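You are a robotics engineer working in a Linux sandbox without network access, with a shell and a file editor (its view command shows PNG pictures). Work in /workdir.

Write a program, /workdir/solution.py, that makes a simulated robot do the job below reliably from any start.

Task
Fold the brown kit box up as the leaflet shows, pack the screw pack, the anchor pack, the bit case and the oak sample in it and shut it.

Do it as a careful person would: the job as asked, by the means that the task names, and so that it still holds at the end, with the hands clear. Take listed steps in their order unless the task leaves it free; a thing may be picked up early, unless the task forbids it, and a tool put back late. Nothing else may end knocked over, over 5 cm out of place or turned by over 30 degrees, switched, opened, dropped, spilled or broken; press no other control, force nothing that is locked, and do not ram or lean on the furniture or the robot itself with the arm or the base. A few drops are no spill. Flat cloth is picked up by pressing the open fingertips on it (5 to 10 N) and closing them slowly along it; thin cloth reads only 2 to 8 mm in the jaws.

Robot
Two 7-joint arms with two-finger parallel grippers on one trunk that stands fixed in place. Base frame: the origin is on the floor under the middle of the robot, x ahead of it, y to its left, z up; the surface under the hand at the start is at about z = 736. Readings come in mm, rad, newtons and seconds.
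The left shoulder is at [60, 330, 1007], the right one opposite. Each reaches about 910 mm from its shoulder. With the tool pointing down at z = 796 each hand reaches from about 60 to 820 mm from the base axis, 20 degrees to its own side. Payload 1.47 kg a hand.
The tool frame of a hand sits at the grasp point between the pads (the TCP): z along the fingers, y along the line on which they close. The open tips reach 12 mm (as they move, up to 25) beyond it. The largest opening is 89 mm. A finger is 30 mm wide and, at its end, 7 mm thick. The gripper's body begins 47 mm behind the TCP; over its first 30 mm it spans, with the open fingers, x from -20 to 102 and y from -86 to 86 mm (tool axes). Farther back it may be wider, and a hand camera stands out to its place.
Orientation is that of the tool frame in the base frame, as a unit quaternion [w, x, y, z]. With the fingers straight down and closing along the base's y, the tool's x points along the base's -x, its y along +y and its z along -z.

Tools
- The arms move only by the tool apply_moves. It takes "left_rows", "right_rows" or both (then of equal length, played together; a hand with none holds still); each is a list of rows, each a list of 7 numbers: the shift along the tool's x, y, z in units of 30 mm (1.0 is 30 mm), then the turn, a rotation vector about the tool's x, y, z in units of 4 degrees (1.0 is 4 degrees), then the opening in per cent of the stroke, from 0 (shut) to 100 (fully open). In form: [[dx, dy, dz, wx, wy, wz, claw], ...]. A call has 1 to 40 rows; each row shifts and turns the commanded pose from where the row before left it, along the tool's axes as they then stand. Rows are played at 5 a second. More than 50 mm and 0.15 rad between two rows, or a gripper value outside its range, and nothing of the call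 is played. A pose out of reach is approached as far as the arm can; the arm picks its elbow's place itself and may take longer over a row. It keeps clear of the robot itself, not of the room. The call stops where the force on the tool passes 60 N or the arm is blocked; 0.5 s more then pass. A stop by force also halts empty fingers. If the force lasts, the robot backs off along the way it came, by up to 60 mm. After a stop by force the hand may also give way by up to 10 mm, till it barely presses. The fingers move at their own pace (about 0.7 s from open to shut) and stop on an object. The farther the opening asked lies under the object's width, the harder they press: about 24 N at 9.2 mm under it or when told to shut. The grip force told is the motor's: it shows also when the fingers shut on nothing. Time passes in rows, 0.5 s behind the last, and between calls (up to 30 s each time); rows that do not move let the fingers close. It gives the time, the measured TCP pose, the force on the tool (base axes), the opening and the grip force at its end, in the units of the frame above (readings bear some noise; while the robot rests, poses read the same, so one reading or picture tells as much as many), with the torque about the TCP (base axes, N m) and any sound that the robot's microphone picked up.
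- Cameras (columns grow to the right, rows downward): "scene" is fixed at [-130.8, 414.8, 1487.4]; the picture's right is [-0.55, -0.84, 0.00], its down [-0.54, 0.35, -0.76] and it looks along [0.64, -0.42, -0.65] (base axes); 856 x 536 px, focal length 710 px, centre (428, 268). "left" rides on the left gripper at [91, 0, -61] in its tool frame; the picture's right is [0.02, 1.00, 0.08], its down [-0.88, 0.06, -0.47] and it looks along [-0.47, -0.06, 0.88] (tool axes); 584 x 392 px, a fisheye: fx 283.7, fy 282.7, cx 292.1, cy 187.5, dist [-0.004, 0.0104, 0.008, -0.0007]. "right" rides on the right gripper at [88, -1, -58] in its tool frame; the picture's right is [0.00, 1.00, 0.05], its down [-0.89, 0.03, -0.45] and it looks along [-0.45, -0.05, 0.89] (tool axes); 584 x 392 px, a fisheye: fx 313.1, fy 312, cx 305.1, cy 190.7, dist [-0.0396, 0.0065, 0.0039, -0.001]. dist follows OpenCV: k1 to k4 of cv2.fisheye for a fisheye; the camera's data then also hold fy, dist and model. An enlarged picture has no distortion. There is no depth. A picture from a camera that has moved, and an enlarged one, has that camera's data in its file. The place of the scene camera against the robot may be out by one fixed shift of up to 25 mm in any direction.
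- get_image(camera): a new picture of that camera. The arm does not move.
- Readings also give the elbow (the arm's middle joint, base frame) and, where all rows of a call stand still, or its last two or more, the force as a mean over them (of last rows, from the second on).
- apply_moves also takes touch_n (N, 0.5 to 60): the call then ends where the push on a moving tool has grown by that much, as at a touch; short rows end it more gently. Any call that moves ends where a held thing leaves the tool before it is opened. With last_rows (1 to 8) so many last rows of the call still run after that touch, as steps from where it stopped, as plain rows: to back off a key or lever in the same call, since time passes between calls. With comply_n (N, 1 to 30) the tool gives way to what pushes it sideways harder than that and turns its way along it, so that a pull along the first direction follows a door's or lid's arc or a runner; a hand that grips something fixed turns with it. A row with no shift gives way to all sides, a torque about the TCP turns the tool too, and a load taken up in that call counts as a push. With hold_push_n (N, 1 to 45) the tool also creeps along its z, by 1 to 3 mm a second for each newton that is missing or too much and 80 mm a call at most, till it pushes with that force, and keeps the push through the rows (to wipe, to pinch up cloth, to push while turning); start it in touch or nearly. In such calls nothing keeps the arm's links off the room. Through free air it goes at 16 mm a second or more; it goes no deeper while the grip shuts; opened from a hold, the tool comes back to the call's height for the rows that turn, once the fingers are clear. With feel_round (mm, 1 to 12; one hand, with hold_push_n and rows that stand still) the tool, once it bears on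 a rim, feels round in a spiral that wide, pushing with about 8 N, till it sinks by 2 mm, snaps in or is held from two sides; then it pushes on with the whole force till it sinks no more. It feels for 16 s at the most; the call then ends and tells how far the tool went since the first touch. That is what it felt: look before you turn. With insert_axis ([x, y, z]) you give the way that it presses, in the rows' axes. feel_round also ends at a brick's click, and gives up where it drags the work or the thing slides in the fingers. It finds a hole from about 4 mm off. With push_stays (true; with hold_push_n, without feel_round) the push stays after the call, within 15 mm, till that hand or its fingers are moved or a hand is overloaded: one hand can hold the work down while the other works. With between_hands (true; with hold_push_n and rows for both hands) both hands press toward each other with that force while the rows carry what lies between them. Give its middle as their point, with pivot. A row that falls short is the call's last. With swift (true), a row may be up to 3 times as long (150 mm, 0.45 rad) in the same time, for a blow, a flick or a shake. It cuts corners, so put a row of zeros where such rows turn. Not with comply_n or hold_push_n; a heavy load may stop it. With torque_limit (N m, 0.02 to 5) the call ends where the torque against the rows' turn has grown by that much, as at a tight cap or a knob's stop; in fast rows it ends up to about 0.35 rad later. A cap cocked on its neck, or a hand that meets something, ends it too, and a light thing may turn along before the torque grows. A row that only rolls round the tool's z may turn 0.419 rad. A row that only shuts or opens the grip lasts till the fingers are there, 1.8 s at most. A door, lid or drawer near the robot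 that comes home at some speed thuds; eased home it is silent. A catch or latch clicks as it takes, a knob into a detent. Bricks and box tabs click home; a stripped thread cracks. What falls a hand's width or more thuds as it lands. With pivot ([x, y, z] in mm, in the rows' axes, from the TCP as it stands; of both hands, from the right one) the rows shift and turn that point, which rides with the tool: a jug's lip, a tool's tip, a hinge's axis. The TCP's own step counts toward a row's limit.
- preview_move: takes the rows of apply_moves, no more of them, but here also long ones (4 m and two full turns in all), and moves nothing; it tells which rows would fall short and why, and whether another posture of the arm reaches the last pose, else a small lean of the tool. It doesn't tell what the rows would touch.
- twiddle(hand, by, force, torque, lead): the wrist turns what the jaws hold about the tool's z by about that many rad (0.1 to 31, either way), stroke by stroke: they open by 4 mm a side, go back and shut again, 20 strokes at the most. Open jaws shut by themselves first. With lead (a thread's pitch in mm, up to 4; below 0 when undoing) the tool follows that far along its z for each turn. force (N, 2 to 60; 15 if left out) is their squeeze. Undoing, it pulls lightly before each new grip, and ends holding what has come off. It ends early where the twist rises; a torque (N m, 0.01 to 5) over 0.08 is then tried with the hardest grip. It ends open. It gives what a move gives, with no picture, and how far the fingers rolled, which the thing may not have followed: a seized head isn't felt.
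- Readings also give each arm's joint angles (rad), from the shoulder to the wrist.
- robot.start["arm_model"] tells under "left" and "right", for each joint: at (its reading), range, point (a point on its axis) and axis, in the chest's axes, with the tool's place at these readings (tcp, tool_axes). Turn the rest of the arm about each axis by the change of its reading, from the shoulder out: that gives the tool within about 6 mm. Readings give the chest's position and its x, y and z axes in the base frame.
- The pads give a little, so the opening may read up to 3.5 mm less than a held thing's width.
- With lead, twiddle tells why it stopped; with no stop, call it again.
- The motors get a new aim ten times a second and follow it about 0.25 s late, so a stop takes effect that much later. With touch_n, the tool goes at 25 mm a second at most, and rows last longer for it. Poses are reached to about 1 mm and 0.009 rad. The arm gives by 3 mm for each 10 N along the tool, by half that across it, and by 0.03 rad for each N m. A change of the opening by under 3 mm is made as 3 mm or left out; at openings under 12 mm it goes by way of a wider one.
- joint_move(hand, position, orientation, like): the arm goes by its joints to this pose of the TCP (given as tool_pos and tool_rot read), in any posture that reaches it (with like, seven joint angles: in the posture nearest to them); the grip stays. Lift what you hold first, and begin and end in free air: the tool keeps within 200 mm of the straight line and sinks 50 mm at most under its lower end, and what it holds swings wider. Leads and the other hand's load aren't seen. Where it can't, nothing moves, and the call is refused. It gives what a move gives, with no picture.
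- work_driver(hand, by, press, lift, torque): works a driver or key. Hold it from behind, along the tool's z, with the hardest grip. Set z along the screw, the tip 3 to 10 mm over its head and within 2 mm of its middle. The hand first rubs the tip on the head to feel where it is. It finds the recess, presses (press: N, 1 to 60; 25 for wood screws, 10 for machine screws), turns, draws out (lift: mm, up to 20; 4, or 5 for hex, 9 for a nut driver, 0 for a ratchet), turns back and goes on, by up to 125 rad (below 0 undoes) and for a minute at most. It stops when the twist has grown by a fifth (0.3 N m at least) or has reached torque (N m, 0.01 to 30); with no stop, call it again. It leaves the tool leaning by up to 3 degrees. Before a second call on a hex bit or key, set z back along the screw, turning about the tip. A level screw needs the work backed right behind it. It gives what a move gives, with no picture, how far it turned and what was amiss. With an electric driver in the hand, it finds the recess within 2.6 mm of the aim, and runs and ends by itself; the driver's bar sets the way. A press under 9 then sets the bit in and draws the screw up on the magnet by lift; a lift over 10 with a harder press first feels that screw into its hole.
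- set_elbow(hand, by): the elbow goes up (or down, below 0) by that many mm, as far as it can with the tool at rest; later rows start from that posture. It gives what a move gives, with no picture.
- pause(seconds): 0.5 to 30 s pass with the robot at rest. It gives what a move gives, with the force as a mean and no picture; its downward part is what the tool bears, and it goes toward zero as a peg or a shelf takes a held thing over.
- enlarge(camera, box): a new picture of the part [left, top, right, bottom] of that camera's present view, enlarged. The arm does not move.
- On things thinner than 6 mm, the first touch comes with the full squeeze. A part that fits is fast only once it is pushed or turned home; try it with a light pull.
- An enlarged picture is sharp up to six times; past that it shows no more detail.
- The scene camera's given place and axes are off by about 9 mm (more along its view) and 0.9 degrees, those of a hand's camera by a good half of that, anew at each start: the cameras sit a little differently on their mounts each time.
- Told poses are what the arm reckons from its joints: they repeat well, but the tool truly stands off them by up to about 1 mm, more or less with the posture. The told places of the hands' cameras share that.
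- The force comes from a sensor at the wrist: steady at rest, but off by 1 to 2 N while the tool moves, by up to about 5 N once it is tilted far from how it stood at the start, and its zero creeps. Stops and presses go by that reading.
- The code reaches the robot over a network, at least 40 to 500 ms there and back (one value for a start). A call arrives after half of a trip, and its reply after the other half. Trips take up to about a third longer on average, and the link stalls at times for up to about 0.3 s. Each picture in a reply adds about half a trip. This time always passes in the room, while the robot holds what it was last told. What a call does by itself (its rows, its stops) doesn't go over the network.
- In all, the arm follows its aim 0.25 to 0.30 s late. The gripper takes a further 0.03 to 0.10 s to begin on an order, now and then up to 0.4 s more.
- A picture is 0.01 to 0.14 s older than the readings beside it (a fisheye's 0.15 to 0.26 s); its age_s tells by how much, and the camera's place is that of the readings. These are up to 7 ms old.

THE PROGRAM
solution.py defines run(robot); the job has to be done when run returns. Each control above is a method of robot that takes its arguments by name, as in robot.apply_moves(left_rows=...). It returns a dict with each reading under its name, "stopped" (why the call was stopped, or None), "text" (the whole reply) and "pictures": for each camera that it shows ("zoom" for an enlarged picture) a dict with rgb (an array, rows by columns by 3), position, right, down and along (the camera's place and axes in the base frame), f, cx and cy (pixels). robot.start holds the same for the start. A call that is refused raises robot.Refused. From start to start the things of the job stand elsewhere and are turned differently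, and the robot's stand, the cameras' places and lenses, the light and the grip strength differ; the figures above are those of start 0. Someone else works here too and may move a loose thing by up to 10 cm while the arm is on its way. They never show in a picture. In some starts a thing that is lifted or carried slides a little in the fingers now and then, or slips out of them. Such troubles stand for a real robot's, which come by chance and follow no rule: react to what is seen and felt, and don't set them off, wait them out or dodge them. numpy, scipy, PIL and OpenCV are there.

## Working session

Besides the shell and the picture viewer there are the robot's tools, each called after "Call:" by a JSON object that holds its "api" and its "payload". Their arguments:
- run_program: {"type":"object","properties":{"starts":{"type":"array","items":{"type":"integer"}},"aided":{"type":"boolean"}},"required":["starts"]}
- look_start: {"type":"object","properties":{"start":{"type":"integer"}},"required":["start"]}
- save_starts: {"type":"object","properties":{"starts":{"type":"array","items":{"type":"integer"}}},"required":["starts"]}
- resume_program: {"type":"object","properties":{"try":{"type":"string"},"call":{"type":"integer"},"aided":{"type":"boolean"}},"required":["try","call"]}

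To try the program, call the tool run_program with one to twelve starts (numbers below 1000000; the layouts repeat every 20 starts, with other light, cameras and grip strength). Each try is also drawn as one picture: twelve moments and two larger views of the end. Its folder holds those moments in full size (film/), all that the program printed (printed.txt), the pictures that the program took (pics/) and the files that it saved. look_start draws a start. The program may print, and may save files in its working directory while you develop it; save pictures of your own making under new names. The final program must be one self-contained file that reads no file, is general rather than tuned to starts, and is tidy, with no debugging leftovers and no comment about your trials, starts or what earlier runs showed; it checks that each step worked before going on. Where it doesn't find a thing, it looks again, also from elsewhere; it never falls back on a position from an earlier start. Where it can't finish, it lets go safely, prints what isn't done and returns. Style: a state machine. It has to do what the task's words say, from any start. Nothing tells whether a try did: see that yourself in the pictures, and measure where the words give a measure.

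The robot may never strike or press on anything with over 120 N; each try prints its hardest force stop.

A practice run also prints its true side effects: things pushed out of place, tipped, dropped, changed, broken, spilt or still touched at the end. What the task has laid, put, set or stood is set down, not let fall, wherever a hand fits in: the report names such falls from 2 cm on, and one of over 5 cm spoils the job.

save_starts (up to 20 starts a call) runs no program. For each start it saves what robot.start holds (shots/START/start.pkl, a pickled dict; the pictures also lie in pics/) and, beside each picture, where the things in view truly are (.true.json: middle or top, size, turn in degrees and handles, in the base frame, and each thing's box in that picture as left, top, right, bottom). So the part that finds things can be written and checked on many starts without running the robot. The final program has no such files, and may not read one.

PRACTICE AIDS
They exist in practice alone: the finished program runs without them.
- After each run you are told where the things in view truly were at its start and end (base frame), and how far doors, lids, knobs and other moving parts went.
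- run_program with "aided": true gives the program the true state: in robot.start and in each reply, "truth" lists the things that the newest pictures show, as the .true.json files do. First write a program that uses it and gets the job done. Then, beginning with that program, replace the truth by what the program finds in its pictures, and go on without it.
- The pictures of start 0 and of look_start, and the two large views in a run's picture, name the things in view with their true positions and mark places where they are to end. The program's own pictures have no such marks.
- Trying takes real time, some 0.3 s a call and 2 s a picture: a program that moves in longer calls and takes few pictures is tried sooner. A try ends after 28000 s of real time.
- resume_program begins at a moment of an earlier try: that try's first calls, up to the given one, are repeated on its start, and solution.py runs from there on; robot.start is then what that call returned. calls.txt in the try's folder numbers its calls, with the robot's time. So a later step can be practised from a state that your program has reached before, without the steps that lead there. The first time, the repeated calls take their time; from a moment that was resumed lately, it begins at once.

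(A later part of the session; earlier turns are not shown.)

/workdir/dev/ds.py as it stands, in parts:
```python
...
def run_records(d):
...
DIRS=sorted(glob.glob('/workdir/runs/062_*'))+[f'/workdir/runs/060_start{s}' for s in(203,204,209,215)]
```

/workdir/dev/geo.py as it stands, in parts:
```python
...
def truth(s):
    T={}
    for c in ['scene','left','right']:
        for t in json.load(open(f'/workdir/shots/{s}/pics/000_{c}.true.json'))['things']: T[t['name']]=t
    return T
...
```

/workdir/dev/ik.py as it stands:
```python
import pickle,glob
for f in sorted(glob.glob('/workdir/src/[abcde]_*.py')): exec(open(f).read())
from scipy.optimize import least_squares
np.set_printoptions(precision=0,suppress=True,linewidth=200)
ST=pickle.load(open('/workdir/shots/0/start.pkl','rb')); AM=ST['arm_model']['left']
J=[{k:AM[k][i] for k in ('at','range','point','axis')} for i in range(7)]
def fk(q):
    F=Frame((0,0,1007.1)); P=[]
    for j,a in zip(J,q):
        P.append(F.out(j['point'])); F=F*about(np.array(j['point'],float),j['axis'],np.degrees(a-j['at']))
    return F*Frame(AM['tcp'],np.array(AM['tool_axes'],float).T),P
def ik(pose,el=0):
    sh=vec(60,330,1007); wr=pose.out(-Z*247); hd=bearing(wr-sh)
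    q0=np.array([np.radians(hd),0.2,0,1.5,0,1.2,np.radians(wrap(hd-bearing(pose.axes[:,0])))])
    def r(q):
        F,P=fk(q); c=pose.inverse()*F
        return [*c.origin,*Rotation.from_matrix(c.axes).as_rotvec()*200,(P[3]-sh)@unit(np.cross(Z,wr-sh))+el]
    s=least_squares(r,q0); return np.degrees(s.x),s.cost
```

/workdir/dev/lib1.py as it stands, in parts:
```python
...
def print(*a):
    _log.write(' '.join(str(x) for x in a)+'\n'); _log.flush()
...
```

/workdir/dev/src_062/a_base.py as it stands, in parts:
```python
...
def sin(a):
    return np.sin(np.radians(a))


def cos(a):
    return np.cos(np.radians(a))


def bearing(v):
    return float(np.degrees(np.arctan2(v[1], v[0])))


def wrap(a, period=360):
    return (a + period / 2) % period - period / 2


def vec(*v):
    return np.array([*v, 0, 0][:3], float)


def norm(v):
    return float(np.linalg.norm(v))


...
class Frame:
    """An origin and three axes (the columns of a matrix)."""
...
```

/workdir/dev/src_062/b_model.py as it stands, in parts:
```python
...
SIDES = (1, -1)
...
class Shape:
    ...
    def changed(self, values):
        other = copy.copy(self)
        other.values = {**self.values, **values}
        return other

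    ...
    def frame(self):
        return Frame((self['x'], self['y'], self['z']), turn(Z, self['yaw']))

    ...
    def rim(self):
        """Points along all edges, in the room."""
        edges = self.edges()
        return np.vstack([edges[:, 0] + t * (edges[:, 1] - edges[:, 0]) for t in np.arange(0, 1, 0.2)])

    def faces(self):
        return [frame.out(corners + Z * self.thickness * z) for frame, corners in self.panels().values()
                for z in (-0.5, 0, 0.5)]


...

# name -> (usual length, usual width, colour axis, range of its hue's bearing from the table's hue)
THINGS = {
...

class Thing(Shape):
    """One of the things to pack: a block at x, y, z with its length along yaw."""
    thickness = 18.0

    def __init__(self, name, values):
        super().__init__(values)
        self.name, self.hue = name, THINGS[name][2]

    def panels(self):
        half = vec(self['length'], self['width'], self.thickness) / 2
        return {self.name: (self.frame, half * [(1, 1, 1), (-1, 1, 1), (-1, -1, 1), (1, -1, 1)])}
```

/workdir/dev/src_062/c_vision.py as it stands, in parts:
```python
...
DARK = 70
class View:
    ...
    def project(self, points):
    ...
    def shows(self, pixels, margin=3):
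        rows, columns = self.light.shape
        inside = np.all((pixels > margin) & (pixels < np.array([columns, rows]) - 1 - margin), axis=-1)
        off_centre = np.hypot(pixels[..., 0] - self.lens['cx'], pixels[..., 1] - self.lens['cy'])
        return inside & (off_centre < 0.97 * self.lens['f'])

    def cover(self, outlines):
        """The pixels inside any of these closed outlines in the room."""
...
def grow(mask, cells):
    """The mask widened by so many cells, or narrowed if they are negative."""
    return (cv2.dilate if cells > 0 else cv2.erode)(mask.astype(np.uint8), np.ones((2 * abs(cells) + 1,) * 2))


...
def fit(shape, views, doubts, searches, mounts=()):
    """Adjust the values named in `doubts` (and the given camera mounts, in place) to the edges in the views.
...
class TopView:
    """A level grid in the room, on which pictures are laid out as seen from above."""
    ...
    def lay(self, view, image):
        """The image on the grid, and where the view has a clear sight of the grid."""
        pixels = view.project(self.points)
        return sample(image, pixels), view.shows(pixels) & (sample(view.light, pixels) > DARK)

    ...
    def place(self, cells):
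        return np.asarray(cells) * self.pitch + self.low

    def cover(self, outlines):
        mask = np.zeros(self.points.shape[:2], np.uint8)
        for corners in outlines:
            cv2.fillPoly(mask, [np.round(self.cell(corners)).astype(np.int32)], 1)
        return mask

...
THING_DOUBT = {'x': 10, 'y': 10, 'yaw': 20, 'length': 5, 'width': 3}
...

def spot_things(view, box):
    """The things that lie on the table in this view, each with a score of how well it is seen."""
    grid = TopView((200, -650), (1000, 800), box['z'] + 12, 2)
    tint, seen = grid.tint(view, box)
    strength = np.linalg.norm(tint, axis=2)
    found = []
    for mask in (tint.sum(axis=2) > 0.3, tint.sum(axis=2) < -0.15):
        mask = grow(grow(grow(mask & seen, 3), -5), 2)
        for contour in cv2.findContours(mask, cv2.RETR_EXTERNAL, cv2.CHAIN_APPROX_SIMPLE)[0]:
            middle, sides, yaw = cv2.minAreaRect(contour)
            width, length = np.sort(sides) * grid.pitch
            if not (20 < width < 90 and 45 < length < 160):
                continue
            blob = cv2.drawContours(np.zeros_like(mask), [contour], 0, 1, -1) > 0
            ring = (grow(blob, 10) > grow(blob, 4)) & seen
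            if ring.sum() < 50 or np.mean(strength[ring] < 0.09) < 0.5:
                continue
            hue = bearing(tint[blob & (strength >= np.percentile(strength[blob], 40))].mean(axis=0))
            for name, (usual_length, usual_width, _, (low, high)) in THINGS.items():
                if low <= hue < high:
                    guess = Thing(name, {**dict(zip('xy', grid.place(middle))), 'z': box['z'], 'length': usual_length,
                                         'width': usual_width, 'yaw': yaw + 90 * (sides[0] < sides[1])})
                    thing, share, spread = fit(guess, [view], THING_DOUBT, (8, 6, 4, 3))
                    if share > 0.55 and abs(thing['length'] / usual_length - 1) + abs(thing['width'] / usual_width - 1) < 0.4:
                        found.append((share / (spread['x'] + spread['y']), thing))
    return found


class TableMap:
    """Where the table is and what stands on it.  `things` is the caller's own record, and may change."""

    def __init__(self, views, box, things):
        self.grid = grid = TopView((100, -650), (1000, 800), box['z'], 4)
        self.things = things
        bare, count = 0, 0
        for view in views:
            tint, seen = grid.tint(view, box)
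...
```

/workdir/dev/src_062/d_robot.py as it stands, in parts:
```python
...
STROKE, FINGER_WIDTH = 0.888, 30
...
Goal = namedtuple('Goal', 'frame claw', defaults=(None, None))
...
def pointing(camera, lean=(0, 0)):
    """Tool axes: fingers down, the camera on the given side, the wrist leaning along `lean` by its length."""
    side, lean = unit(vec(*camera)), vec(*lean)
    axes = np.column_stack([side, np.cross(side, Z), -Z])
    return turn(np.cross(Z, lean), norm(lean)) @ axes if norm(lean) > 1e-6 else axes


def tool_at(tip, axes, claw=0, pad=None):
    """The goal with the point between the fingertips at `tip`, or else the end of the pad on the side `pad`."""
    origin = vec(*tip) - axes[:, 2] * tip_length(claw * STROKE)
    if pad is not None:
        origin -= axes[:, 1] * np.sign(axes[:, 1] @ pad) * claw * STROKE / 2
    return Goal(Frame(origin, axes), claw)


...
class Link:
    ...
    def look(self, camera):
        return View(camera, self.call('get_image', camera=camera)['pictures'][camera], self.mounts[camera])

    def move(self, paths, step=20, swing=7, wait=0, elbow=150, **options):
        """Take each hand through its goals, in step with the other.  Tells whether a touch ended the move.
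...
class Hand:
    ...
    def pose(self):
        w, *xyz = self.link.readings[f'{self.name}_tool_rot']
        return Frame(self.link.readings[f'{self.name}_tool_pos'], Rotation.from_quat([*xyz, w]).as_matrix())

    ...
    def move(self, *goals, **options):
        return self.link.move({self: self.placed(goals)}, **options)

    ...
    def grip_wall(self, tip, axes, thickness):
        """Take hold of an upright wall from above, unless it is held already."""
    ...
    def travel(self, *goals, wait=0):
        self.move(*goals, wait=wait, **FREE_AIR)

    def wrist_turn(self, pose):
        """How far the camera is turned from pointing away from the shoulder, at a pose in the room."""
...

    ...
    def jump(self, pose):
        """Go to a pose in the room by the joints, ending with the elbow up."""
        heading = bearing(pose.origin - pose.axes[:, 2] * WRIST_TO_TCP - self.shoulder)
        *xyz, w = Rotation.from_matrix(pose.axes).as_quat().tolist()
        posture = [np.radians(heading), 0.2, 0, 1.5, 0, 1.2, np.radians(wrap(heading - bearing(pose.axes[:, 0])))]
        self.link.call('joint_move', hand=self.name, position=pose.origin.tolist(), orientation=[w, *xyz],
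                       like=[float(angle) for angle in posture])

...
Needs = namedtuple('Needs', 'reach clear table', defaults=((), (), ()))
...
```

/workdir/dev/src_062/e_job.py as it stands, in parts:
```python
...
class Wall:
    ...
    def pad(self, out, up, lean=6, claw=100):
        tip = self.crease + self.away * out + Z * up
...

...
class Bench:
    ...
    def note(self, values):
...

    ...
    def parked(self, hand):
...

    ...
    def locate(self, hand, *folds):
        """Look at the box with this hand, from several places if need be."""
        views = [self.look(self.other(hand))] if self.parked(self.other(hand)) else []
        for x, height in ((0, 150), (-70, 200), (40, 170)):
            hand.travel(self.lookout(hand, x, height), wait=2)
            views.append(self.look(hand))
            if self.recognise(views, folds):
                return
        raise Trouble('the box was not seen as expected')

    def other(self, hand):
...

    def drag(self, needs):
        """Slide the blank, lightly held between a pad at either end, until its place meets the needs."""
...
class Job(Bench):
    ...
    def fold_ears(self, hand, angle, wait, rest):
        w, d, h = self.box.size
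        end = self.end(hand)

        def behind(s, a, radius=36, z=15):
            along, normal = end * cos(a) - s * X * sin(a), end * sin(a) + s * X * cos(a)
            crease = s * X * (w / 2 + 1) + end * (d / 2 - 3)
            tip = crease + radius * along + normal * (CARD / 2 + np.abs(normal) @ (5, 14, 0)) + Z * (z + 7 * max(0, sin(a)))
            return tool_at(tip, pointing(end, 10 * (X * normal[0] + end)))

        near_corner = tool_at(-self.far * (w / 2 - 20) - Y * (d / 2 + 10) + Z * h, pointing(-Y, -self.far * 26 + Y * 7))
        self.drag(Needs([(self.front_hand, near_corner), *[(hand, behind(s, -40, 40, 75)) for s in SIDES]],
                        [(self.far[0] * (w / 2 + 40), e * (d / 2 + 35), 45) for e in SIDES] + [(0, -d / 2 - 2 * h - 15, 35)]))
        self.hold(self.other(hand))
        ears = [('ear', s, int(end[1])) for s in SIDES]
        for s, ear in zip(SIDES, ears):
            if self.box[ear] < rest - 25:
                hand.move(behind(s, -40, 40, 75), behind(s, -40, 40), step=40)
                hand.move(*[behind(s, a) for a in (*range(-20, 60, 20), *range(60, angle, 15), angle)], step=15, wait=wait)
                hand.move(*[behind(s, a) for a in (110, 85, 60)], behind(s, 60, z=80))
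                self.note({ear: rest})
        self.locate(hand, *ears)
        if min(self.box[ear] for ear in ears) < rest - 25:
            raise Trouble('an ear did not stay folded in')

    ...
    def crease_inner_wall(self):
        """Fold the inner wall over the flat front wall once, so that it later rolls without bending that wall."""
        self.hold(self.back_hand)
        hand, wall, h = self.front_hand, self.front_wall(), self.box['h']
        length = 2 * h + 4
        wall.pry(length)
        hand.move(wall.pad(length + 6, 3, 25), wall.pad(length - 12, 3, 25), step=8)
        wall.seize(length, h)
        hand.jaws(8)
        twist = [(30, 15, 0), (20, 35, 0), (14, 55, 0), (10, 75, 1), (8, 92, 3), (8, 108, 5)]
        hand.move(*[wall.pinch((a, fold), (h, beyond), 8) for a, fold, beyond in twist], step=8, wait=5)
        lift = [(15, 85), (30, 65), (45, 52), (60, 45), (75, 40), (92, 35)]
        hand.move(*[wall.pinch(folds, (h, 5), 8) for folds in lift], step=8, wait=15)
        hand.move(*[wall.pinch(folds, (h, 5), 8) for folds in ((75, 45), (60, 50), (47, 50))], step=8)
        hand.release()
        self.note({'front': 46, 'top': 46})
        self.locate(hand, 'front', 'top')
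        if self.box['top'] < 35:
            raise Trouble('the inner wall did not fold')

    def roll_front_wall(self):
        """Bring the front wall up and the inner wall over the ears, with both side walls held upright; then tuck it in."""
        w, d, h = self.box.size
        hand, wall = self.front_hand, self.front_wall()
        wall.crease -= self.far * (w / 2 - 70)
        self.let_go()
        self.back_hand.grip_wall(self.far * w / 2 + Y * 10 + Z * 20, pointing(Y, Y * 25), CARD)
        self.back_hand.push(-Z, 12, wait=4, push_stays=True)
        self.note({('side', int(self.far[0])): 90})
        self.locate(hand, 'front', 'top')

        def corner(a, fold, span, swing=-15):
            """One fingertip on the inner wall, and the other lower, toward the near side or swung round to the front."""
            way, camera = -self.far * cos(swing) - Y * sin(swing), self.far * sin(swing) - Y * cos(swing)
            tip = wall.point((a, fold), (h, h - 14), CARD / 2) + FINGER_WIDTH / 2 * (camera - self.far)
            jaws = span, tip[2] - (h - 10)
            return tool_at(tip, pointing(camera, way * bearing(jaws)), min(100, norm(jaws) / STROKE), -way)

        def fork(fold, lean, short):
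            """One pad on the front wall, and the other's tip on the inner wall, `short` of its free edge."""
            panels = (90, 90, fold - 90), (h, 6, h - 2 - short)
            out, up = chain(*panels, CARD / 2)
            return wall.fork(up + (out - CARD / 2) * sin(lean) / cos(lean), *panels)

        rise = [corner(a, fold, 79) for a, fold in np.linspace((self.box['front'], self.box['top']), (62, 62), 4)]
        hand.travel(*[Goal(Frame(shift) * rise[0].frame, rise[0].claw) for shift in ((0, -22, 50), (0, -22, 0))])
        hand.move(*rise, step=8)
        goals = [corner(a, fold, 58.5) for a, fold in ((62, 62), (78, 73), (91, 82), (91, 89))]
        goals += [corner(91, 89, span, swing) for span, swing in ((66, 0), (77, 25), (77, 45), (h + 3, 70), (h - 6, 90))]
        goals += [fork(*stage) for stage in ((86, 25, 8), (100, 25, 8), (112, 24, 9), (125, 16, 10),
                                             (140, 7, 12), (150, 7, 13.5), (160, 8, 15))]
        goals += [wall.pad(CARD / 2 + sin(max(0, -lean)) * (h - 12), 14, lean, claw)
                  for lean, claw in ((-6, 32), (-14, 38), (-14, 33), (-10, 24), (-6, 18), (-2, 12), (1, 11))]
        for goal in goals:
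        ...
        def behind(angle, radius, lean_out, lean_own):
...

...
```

```bash
cd /workdir
python3 - <<'E'
def sub(p,*pairs):
    s=open(p).read()
    for a,b in pairs:
        assert s.count(a)==1,(p,a,s.count(a)); s=s.replace(a,b)
    open(p,'w').write(s)
open('dev/ed.py','w').write('''def sub(p,*pairs):
    p='/workdir/src/'+p; s=open(p).read()
    for a,b in pairs:
        assert s.count(a)==1,(p,a,s.count(a)); s=s.replace(a,b)
    open(p,'w').write(s)
def between(p,a,b,new):
    p='/workdir/src/'+p; s=open(p).read(); i=s.index(a); j=s.index(b,i) if b else len(s)
    open(p,'w').write(s[:i]+new+s[j:])
''')
exec(open('dev/ed.py').read())
sub('d_robot.py',("[np.radians(heading), 0.2, 0, 1.5, 0, 1.2, np.radians(wrap(heading - bearing(pose.axes[:, 0])))]","[-np.radians(heading), 0.2, 0, 1.5, 0, 1.2, np.radians(self.wrist_turn(pose))]"))
sub('e_job.py',
("""        near_corner = tool_at(-self.far * (w / 2 - 20) - Y * (d / 2 + 10) + Z * h, pointing(-Y, -self.far * 26 + Y * 7))
        self.drag(Needs([(self.front_hand, near_corner), *[(hand, behind(s, -40, 40, 75)) for s in SIDES]],
                        [(self.far[0] * (w / 2 + 40), e * (d / 2 + 35), 45) for e in SIDES] + [(0, -d / 2 - 2 * h - 15, 35)]))
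""","""        far_corner = tool_at(self.far * (w / 2 - 10) - Y * (d / 2 + 10) + Z * h, pointing(Y, self.far * 29 + Y * 8))
        far_room = [(self.far[0] * (w / 2 + x), y, 45) for x, y in ((40, d / 2 + 35), (80, -30), (80, -d / 2 - 45))]
        self.drag(Needs([(self.front_hand, far_corner), *[(hand, behind(s, -40, 40, 75)) for s in SIDES]],
                        [*far_room, (0, -d / 2 - 2 * h - 15, 35)]))
"""),
("wall.crease -= self.far * (w / 2 - 70)","wall.crease += self.far * (w / 2 - 70)"),
("grip_wall(self.far * w / 2 + Y * 10","grip_wall(-self.far * w / 2 + Y * 10"),
("self.note({('side', int(self.far[0])): 90})","self.note({('side', -int(self.far[0])): 90})"),
("toward the near side or swung","toward the far side or swung"),
("way, camera = -self.far * cos(swing) - Y * sin(swing), self.far * sin(swing) - Y * cos(swing)","way, camera = self.far * cos(swing) - Y * sin(swing), self.far * sin(swing) + Y * cos(swing)"),
("CARD / 2) + FINGER_WIDTH / 2 * (camera - self.far)","CARD / 2) + FINGER_WIDTH / 2 * (self.far - camera)"),
("hand.move(wall.pad(length + 6, 3, 25), wall.pad(length - 12, 3, 25), step=8)","hand.move(wall.pad(length + 6, 4, 38), wall.pad(length - 14, 4, 38), step=8)"),
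("""        hand.travel(*[Goal(Frame(shift) * rise[0].frame""","""        hand.travel(tool_at((0, -125, 150), pointing(self.far)),
                    *[Goal(Frame(shift) * rise[0].frame"""),
("        views = [self.look(self.other(hand))] if self.parked(self.other(hand)) else []\n","        views = [self.look(self.other(hand))]\n"),
)
between('b_model.py',"# name -> (usual length","class Thing",'''# A thing's usual size, the colour axis that sets it off from the table, and the bearings of its tint.
Looks = namedtuple('Looks', 'length width hue tints')
THINGS = {
    'screw pack': Looks(78, 50, vec(0.5, 0.5, -1), (30, 110)),
    'anchor pack': Looks(66, 44, vec(-1, 0.4, 0.6), (150, 265)),
    'bit case': Looks(112, 28, vec(1, -0.5, -0.5), (-15, 30)),
    'oak sample': Looks(70, 44, vec(1, 0, -1), (30, 110)),
}


''')
sub('b_model.py',("THINGS[name][2]","THINGS[name].hue"))
between('c_vision.py',"def spot_things","class TableMap",'''def spot_things(view, box, name):
    """What looks like this thing on the table in this view.  Each sighting has the values `score` and `yellow`."""
    looks, grid = THINGS[name], TopView((200, -700), (1000, 800), box['z'] + 12, 4)
    usual = Thing(name, {'z': box['z'], 'length': looks.length, 'width': looks.width})
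    tint, seen = grid.tint(view, box)
    strength, (low, high) = np.linalg.norm(tint, axis=2), looks.tints
    like = (np.degrees(np.arctan2(tint[..., 1], tint[..., 0])) - low) % 360 < high - low
    light = np.clip(grid.lay(view, view.rgb[..., 1])[0], 0, 255).astype(np.uint8)
    white = light > 1.15 * cv2.medianBlur(light, 31)
    own = seen * np.where(like, np.minimum(strength / 0.2, 1), -np.minimum(strength / 0.4, 1))
    own = np.where(seen & white & (strength < 0.45), np.maximum(own, 0.5), own).astype(np.float32)
    bare = (seen & (strength < 0.09) & ~white).astype(np.float32)

    around, yaws = TopView((-84, -84), (85, 85), 0, grid.pitch), range(0, 180, 10)
    scores = []
    for yaw in yaws:
        inside = around.cover(usual.changed({'yaw': yaw}).faces())
        ring = grow(inside, 5) - grow(inside, 1)
        filled, clear = cv2.filter2D(own, -1, inside / inside.sum()), cv2.filter2D(bare, -1, ring / ring.sum())
        scores.append((filled + clear / 3) * (filled > 0.3) * (clear > 0.35))
    scores, found = np.array(scores), []
    for _ in range(3):
        index, row, column = np.unravel_index(np.argmax(scores), scores.shape)
        if scores[index, row, column] <= 0:
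            break
        guess = usual.changed({**dict(zip('xy', grid.place((column, row)))), 'yaw': yaws[index]})
        scores *= 1 - grow(grid.cover(guess.faces()), 3)
        thing, share, spread = fit(guess, [view], THING_DOUBT, (10, 8, 6, 4, 3))
        colours = view.rgb[(grow(view.cover(thing.faces()), -1) > 0) & (view.light > DARK)]
        misfit = abs(thing['length'] / looks.length - 1) + abs(thing['width'] / looks.width - 1)
        if share > 0.5 and misfit < 0.35 and len(colours) > 100 and np.ptp(np.percentile(colours[:, 1], (5, 97))) > 30:
            red, green, blue = colours[np.argsort(colours[:, 2] / (colours[:, 0] + 12))[:len(colours) // 4]].mean(axis=0)
            found.append(thing.changed({'score': share ** 2 / (spread['x'] + spread['y']),
                                        'yellow': (green - blue) / max(red - blue, 1)}))
    return found


''')
E
cat > dev/t6.py <<'E'
exec(open('/workdir/dev/ds.py').read())
from multiprocessing import Pool
cv2.setNumThreads(0)
def one(d):
    R=run_records(d); miss=[];false=[];ok=Counter();err=[];sv=Counter()
    for r in R:
        v=r.view
        for n in list(THINGS)[1:]:
            T=[t for k,t in r.truth.items() if THINGS[k].tints==THINGS[n].tints]; F=spot_things(v,r.box,n)
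            for f in F:
                if all(norm(f.frame.origin-t.frame.origin)>12 or abs(wrap(f['yaw']-t['yaw'],180))>10 for t in T): false.append(f"{r.tag}:{n[:3]}({f['x']:.0f},{f['y']:.0f})d{min([norm(f.frame.origin-t.frame.origin) for t in T]+[999]):.0f}s{f['score']:.1f}")
            for t in T:
                m=[f for f in F if norm(f.frame.origin-t.frame.origin)<12]; c=v.cover(t.faces())>0
                if m: ok[r.kind]+=1; sv[t.name[:3]]+=r.kind=='survey'
                elif v.shows(v.project(t.rim()),8).all() and norm((t.frame.origin-v.frame.origin)[:2])<(v.frame.origin[2]-t['z']) and (v.light[c]>DARK).mean()>.9 and not v.cover(r.box.faces())[c].any(): miss.append(f'{r.tag}{r.kind[0]}:{t.name[:3]}')
    return f"{d[-3:]} ok{sum(ok.values())} sv{[sv[n[:3]] for n in THINGS]} MISS {' '.join(miss)} FALSE {' '.join(false)}"
for l in Pool(2).imap(one,[d for d in DIRS if len(sys.argv)<2 or d[-3:] in sys.argv]): print(l[:420])
E
export OMP_NUM_THREADS=1; time python3 dev/t6.py
```

```text
201 ok24 sv[3, 1, 1, 1] MISS 201c294c:scr 201c253c:scr 201c251n:scr FALSE 201s1:anc(713,-354)d14s0.1 201s1:bit(791,693)d448s0.1 201s3:bit(781,87)d432s0.1 201s4:bit(782,83)d436s0.1 201c350:oak(780,-243)d264s0.1 201c268:bit(461,406)d22s0.0 201c266:bit(463,403)d18s0.1
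202 ok16 sv[4, 1, 2, 1] MISS 202c378n:anc FALSE 202s2:bit(405,-207)d46s0.1 202c378:bit(317,371)d588s0.1 202c378:bit(825,215)d560s0.2 202c374:oak(789,-6)d477s0.2
205 ok16 sv[1, 1, 1, 4] MISS 205c238c:scr FALSE 205s2:oak(719,73)d349s0.1 205s4:bit(629,-382)d23s0.1 205s4:bit(652,-440)d40s0.0 205s5:oak(577,403)d9s0.0 205c298:oak(717,71)d351s0.1 205c257:bit(280,147)d656s0.0 205c238:bit(629,-393)d13s0.0 205c238:bit(747,-253)d187s0.1
206 ok17 sv[1, 2, 2, 4] MISS  FALSE 206s1:bit(241,-228)d142s0.1 206c305:oak(683,264)d157s0.0 206c244:bit(355,-279)d26s0.0 206c242:bit(355,-280)d27s0.0
207 ok17 sv[1, 1, 1, 2] MISS  FALSE 207s0:bit(831,-278)d54s0.0 207s1:bit(752,-253)d29s0.0 207s3:oak(331,272)d21s0.1 207s4:bit(760,-255)d21s0.1 207s4:bit(800,-269)d22s0.1 207c298:bit(235,103)d999s0.0 207c282:oak(770,-67)d542s0.2 207c268:oak(760,-19)d506s0.0 207c246:bit(282,-286)d498s0.0 207c227:bit(685,244)d517s0.1
208 ok24 sv[3, 1, 2, 4] MISS  FALSE 208s0:bit(624,-317)d25s0.1 208s1:oak(1017,164)d395s0.1 208s2:bit(768,11)d381s0.1 208s4:bit(625,-315)d27s0.0 208s4:bit(614,-385)d44s0.0 208s5:oak(662,323)d15s0.1 208c314:oak(756,-234)d486s0.1 208c295:bit(767,12)d999s0.1 208c295:oak(902,15)d401s0.1 208c257:bit(626,-320)d23s0.1 208c257:oak(776,7)d349s0.0 208c257:oak(760,-146)d493s0.0 208c255:bit(626,-320)d22s0.0 208c253:bit(279,-355)d
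210 ok10 sv[1, 1, 2, 3] MISS 210c284n:anc FALSE 210s5:oak(751,-125)d380s0.1 210c284:bit(304,-271)d615s0.0
211 ok13 sv[1, 1, 2, 3] MISS 211c410n:anc FALSE 211s4:bit(650,172)d499s0.1 211s5:oak(687,-150)d382s0.1 211c311:oak(684,-152)d554s0.1
212 ok16 sv[1, 3, 4, 3] MISS 212c514s:anc FALSE 212s2:oak(736,34)d452s0.1 212s4:bit(634,-223)d49s0.0 212c515:oak(718,85)d405s0.1 212c514:oak(684,241)d293s0.1
213 ok9 sv[1, 1, 1, 1] MISS  FALSE 213s1:oak(1011,490)d423s0.1 213c405:bit(770,215)d611s0.2 213c399:bit(777,-3)d417s0.0
214 ok23 sv[2, 1, 3, 1] MISS  FALSE 214s4:bit(604,-249)d22s0.0 214c312:bit(778,333)d626s0.1 214c312:bit(794,409)d703s0.2
217 ok13 sv[2, 1, 2, 1] MISS 217c339n:bit 217c334s:bit 217c321s:bit 217c296c:anc FALSE 217s3:bit(311,-281)d158s0.0 217s4:oak(628,-178)d13s0.1 217c361:bit(699,274)d999s0.0 217c361:oak(740,424)d129s0.1 217c359:bit(714,391)d999s0.1 217c341:bit(398,-281)d143s1.1 217c339:bit(398,-281)d143s1.8 217c334:bit(398,-279)d144s0.2 217c334:bit(676,87)d582s0.1 217c334:oak(797,39)d498s0.1 217c294:bit(240,431)d869s0.1 217c294:oak(233,
203 ok18 sv[2, 2, 1, 1] MISS 203c248c:scr 203c229n:scr FALSE 203s0:oak(853,-307)d13s0.1 203s4:oak(855,-304)d10s0.1 203c308:bit(298,370)d999s0.0 203c270:oak(281,438)d244s0.2 203c248:bit(618,-406)d50s0.0
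204 ok19 sv[1, 1, 2, 3] MISS  FALSE 204c303:oak(858,-31)d251s0.1 204c279:oak(377,259)d512s0.1 204c277:oak(835,-249)d471s0.0 204c277:oak(861,-11)d231s0.1 204c277:oak(842,-193)d414s0.0
209 ok18 sv[1, 2, 0, 4] MISS  FALSE 209s3:anc(499,291)d19s0.1 209s4:oak(853,-91)d391s0.1 209c307:bit(624,-649)d280s0.0 209c301:bit(712,-392)d22s0.0
215 ok13 sv[1, 1, 1, 1] MISS  FALSE 215s0:oak(978,351)d407s0.0 215s2:bit(359,-188)d26s0.0 215s4:bit(359,-184)d30s0.0 215c238:oak(636,796)d999s0.0
real	0m53.260s
user	1m39.661s
sys	0m2.364s
```

```bash
cd /workdir && wc -l src/*.py && cat src/a_base.py src/b_model.py
```

```text
   80 src/a_base.py
  120 src/b_model.py
  330 src/c_vision.py
  298 src/d_robot.py
  660 src/e_job.py
   43 src/z_run.py
 1531 total
"""Fold the kit box, pack the four things in it and shut it.

Lengths are in mm, angles in degrees and forces in N.  The box frame lies on the table under the middle of
the box's floor, with X across the box, Y from the front wall toward the lid and Z up.
"""
import copy
import re
from collections import Counter, namedtuple
from contextlib import suppress
from functools import partial

import cv2
import numpy as np
from scipy.spatial.transform import Rotation

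X, Y, Z = np.eye(3)


def sin(a):
    return np.sin(np.radians(a))


def cos(a):
    return np.cos(np.radians(a))


def bearing(v):
    return float(np.degrees(np.arctan2(v[1], v[0])))


def wrap(a, period=360):
    return (a + period / 2) % period - period / 2


def vec(*v):
    return np.array([*v, 0, 0][:3], float)


def norm(v):
    return float(np.linalg.norm(v))


def unit(v):
    return np.asarray(v, float) / norm(v)


def turn(axis, angle):
    return cv2.Rodrigues(unit(axis) * np.radians(angle))[0]


class Frame:
    """An origin and three axes (the columns of a matrix)."""

    def __init__(self, origin=(0, 0, 0), axes=None):
        self.origin = np.asarray(origin, float)
        self.axes = np.eye(3) if axes is None else axes

    def out(self, points):
        return np.asarray(points, float) @ self.axes.T + self.origin

    def into(self, points):
        return (np.asarray(points, float) - self.origin) @ self.axes

    def __mul__(self, inner):
        return Frame(self.out(inner.origin), self.axes @ inner.axes)

    def inverse(self):
        return Frame(-self.origin @ self.axes, self.axes.T)


def about(point, axis, angle):
    """The turn about a line, as a frame."""
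    axes = turn(axis, angle)
    return Frame(point - axes @ point, axes)


class Trouble(Exception):
    """A step did not have its effect."""


# ---------------------------------------------------------------- shapes

CARD = 3.0
WALL_TOP = 7.0
SIDES = (1, -1)


def blank_panels(w, d, h):
    """name -> (parent, a point of its crease, direction away from the crease, corners), all in the flat blank."""
    def both_sides(*half):
        return [*half, *[(-x, y) for x, y in half[::-1]]]

    a, b, lid = w / 2, d / 2, d - 10
    top, inner, back = -b - h, -b - h - WALL_TOP, b + h
    flap, wing, foot = h - 9, h - 8.5, inner - h + 3
    tab = [(x * w, foot - y) for x, y in ((0.19, 0), (0.2, 3.3), (0.36, 3.3), (0.37, 0))]
    panels = {
        'floor': (None, (0, 0), Y, both_sides((a, -b), (a, b))),
        'front': ('floor', (0, -b), -Y, both_sides((a + 1.5, top), (a + 1.5, -b))),
        'top': ('front', (0, top), -Y, both_sides((a - 2, inner), (a - 2, top))),
        'inner': ('top', (0, inner), -Y, both_sides(*tab, (a - 5, foot), (a - 2.5, inner))),
        'back': ('floor', (0, b), Y, both_sides((a, b), (a, back))),
        'lid': ('back', (0, back), Y, both_sides((a - 4.5, back), (a - 4.5, back + lid))),
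        'flap': ('lid', (0, back + lid), Y, both_sides((a - 9, back + lid), (a - 21, back + lid + flap))),
    }
    for s in SIDES:
        def mirrored(*corners):
            return [(s * x, y) for x, y in corners]

        panels['side', s] = ('floor', (s * a, 0), s * X, mirrored((a, 3 - b), (a + h, 3 - b), (a + h, b - 3), (a, b - 3)))
        for e, length in ((-1, 0.2 * w + 19), (1, h + 7)):
            ear = ((3, 0), (h - 2, 0), (h - 2, length - 21), (h - 12, length), (3, length))
            panels['ear', s, e] = (('side', s), (0, e * (b - 3)), e * Y,
                                   mirrored(*[(a + x, e * (b - 3 + y)) for x, y in ear]))
        edge = ((5, 0), (8, 0.2), (14, 0.425), (30, 0.75), (52, 1), (lid - 21, 1), (lid - 7, 0))
        panels['wing', s] = ('lid', (s * (a - 4.5), 0), s * X, mirrored(*[(a - 4.5 + x * wing, back + y) for y, x in edge]))
    return panels


class Shape:
    """Flat panels whose place and size are given by named values.  `hue` is the colour axis that sets it off."""
    thickness, hue = CARD, vec(1, 0, -1)

    def __init__(self, values):
        self.values = dict(values)

    def __getitem__(self, name):
        return self.values.get(name, 0.0)

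    def changed(self, values):
        other = copy.copy(self)
        other.values = {**self.values, **values}
        return other

    @property
    def frame(self):
        return Frame((self['x'], self['y'], self['z']), turn(Z, self['yaw']))

    def panels(self):
        """name -> (the panel's frame in the room, its corners on its middle plane in that frame)."""
        raise NotImplementedError

    def edges(self):
        """Start, end and half thickness (as a vector) of every edge of every panel, in the room."""
        rows = []
        for frame, corners in self.panels().values():
            points = frame.out(corners)
            rows += [(p, points[i - 1], frame.axes[:, 2] * self.thickness / 2) for i, p in enumerate(points)]
        return np.array(rows)

    def rim(self):
        """Points along all edges, in the room."""
        edges = self.edges()
        return np.vstack([edges[:, 0] + t * (edges[:, 1] - edges[:, 0]) for t in np.arange(0, 1, 0.2)])

    def faces(self):
        return [frame.out(corners + Z * self.thickness * z) for frame, corners in self.panels().values()
                for z in (-0.5, 0, 0.5)]


class Box(Shape):
    """The kit box: x, y, z, yaw, its size w, d, h, and each panel's fold angle under the panel's name."""

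    @property
    def size(self):
        return self['w'], self['d'], self['h']

    def panels(self):
        placed = {}
        for name, (parent, crease, away, corners) in blank_panels(*self.size).items():
            frame = placed[parent][0] if parent else self.frame
            if self[name]:
                frame = frame * about(vec(*crease, CARD / 2), vec(away[1], -away[0]), self[name])
            placed[name] = frame, np.array([(x, y, CARD / 2) for x, y in corners])
        return placed


# A thing's usual size, the colour axis that sets it off from the table, and the bearings of its tint.
Looks = namedtuple('Looks', 'length width hue tints')
THINGS = {
    'screw pack': Looks(78, 50, vec(0.5, 0.5, -1), (30, 110)),
    'anchor pack': Looks(66, 44, vec(-1, 0.4, 0.6), (150, 265)),
    'bit case': Looks(112, 28, vec(1, -0.5, -0.5), (-15, 30)),
    'oak sample': Looks(70, 44, vec(1, 0, -1), (30, 110)),
}


class Thing(Shape):
    """One of the things to pack: a block at x, y, z with its length along yaw."""
    thickness = 18.0

    def __init__(self, name, values):
        super().__init__(values)
        self.name, self.hue = name, THINGS[name].hue

    def panels(self):
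        half = vec(self['length'], self['width'], self.thickness) / 2
        return {self.name: (self.frame, half * [(1, 1, 1), (-1, 1, 1), (-1, -1, 1), (1, -1, 1)])}
```

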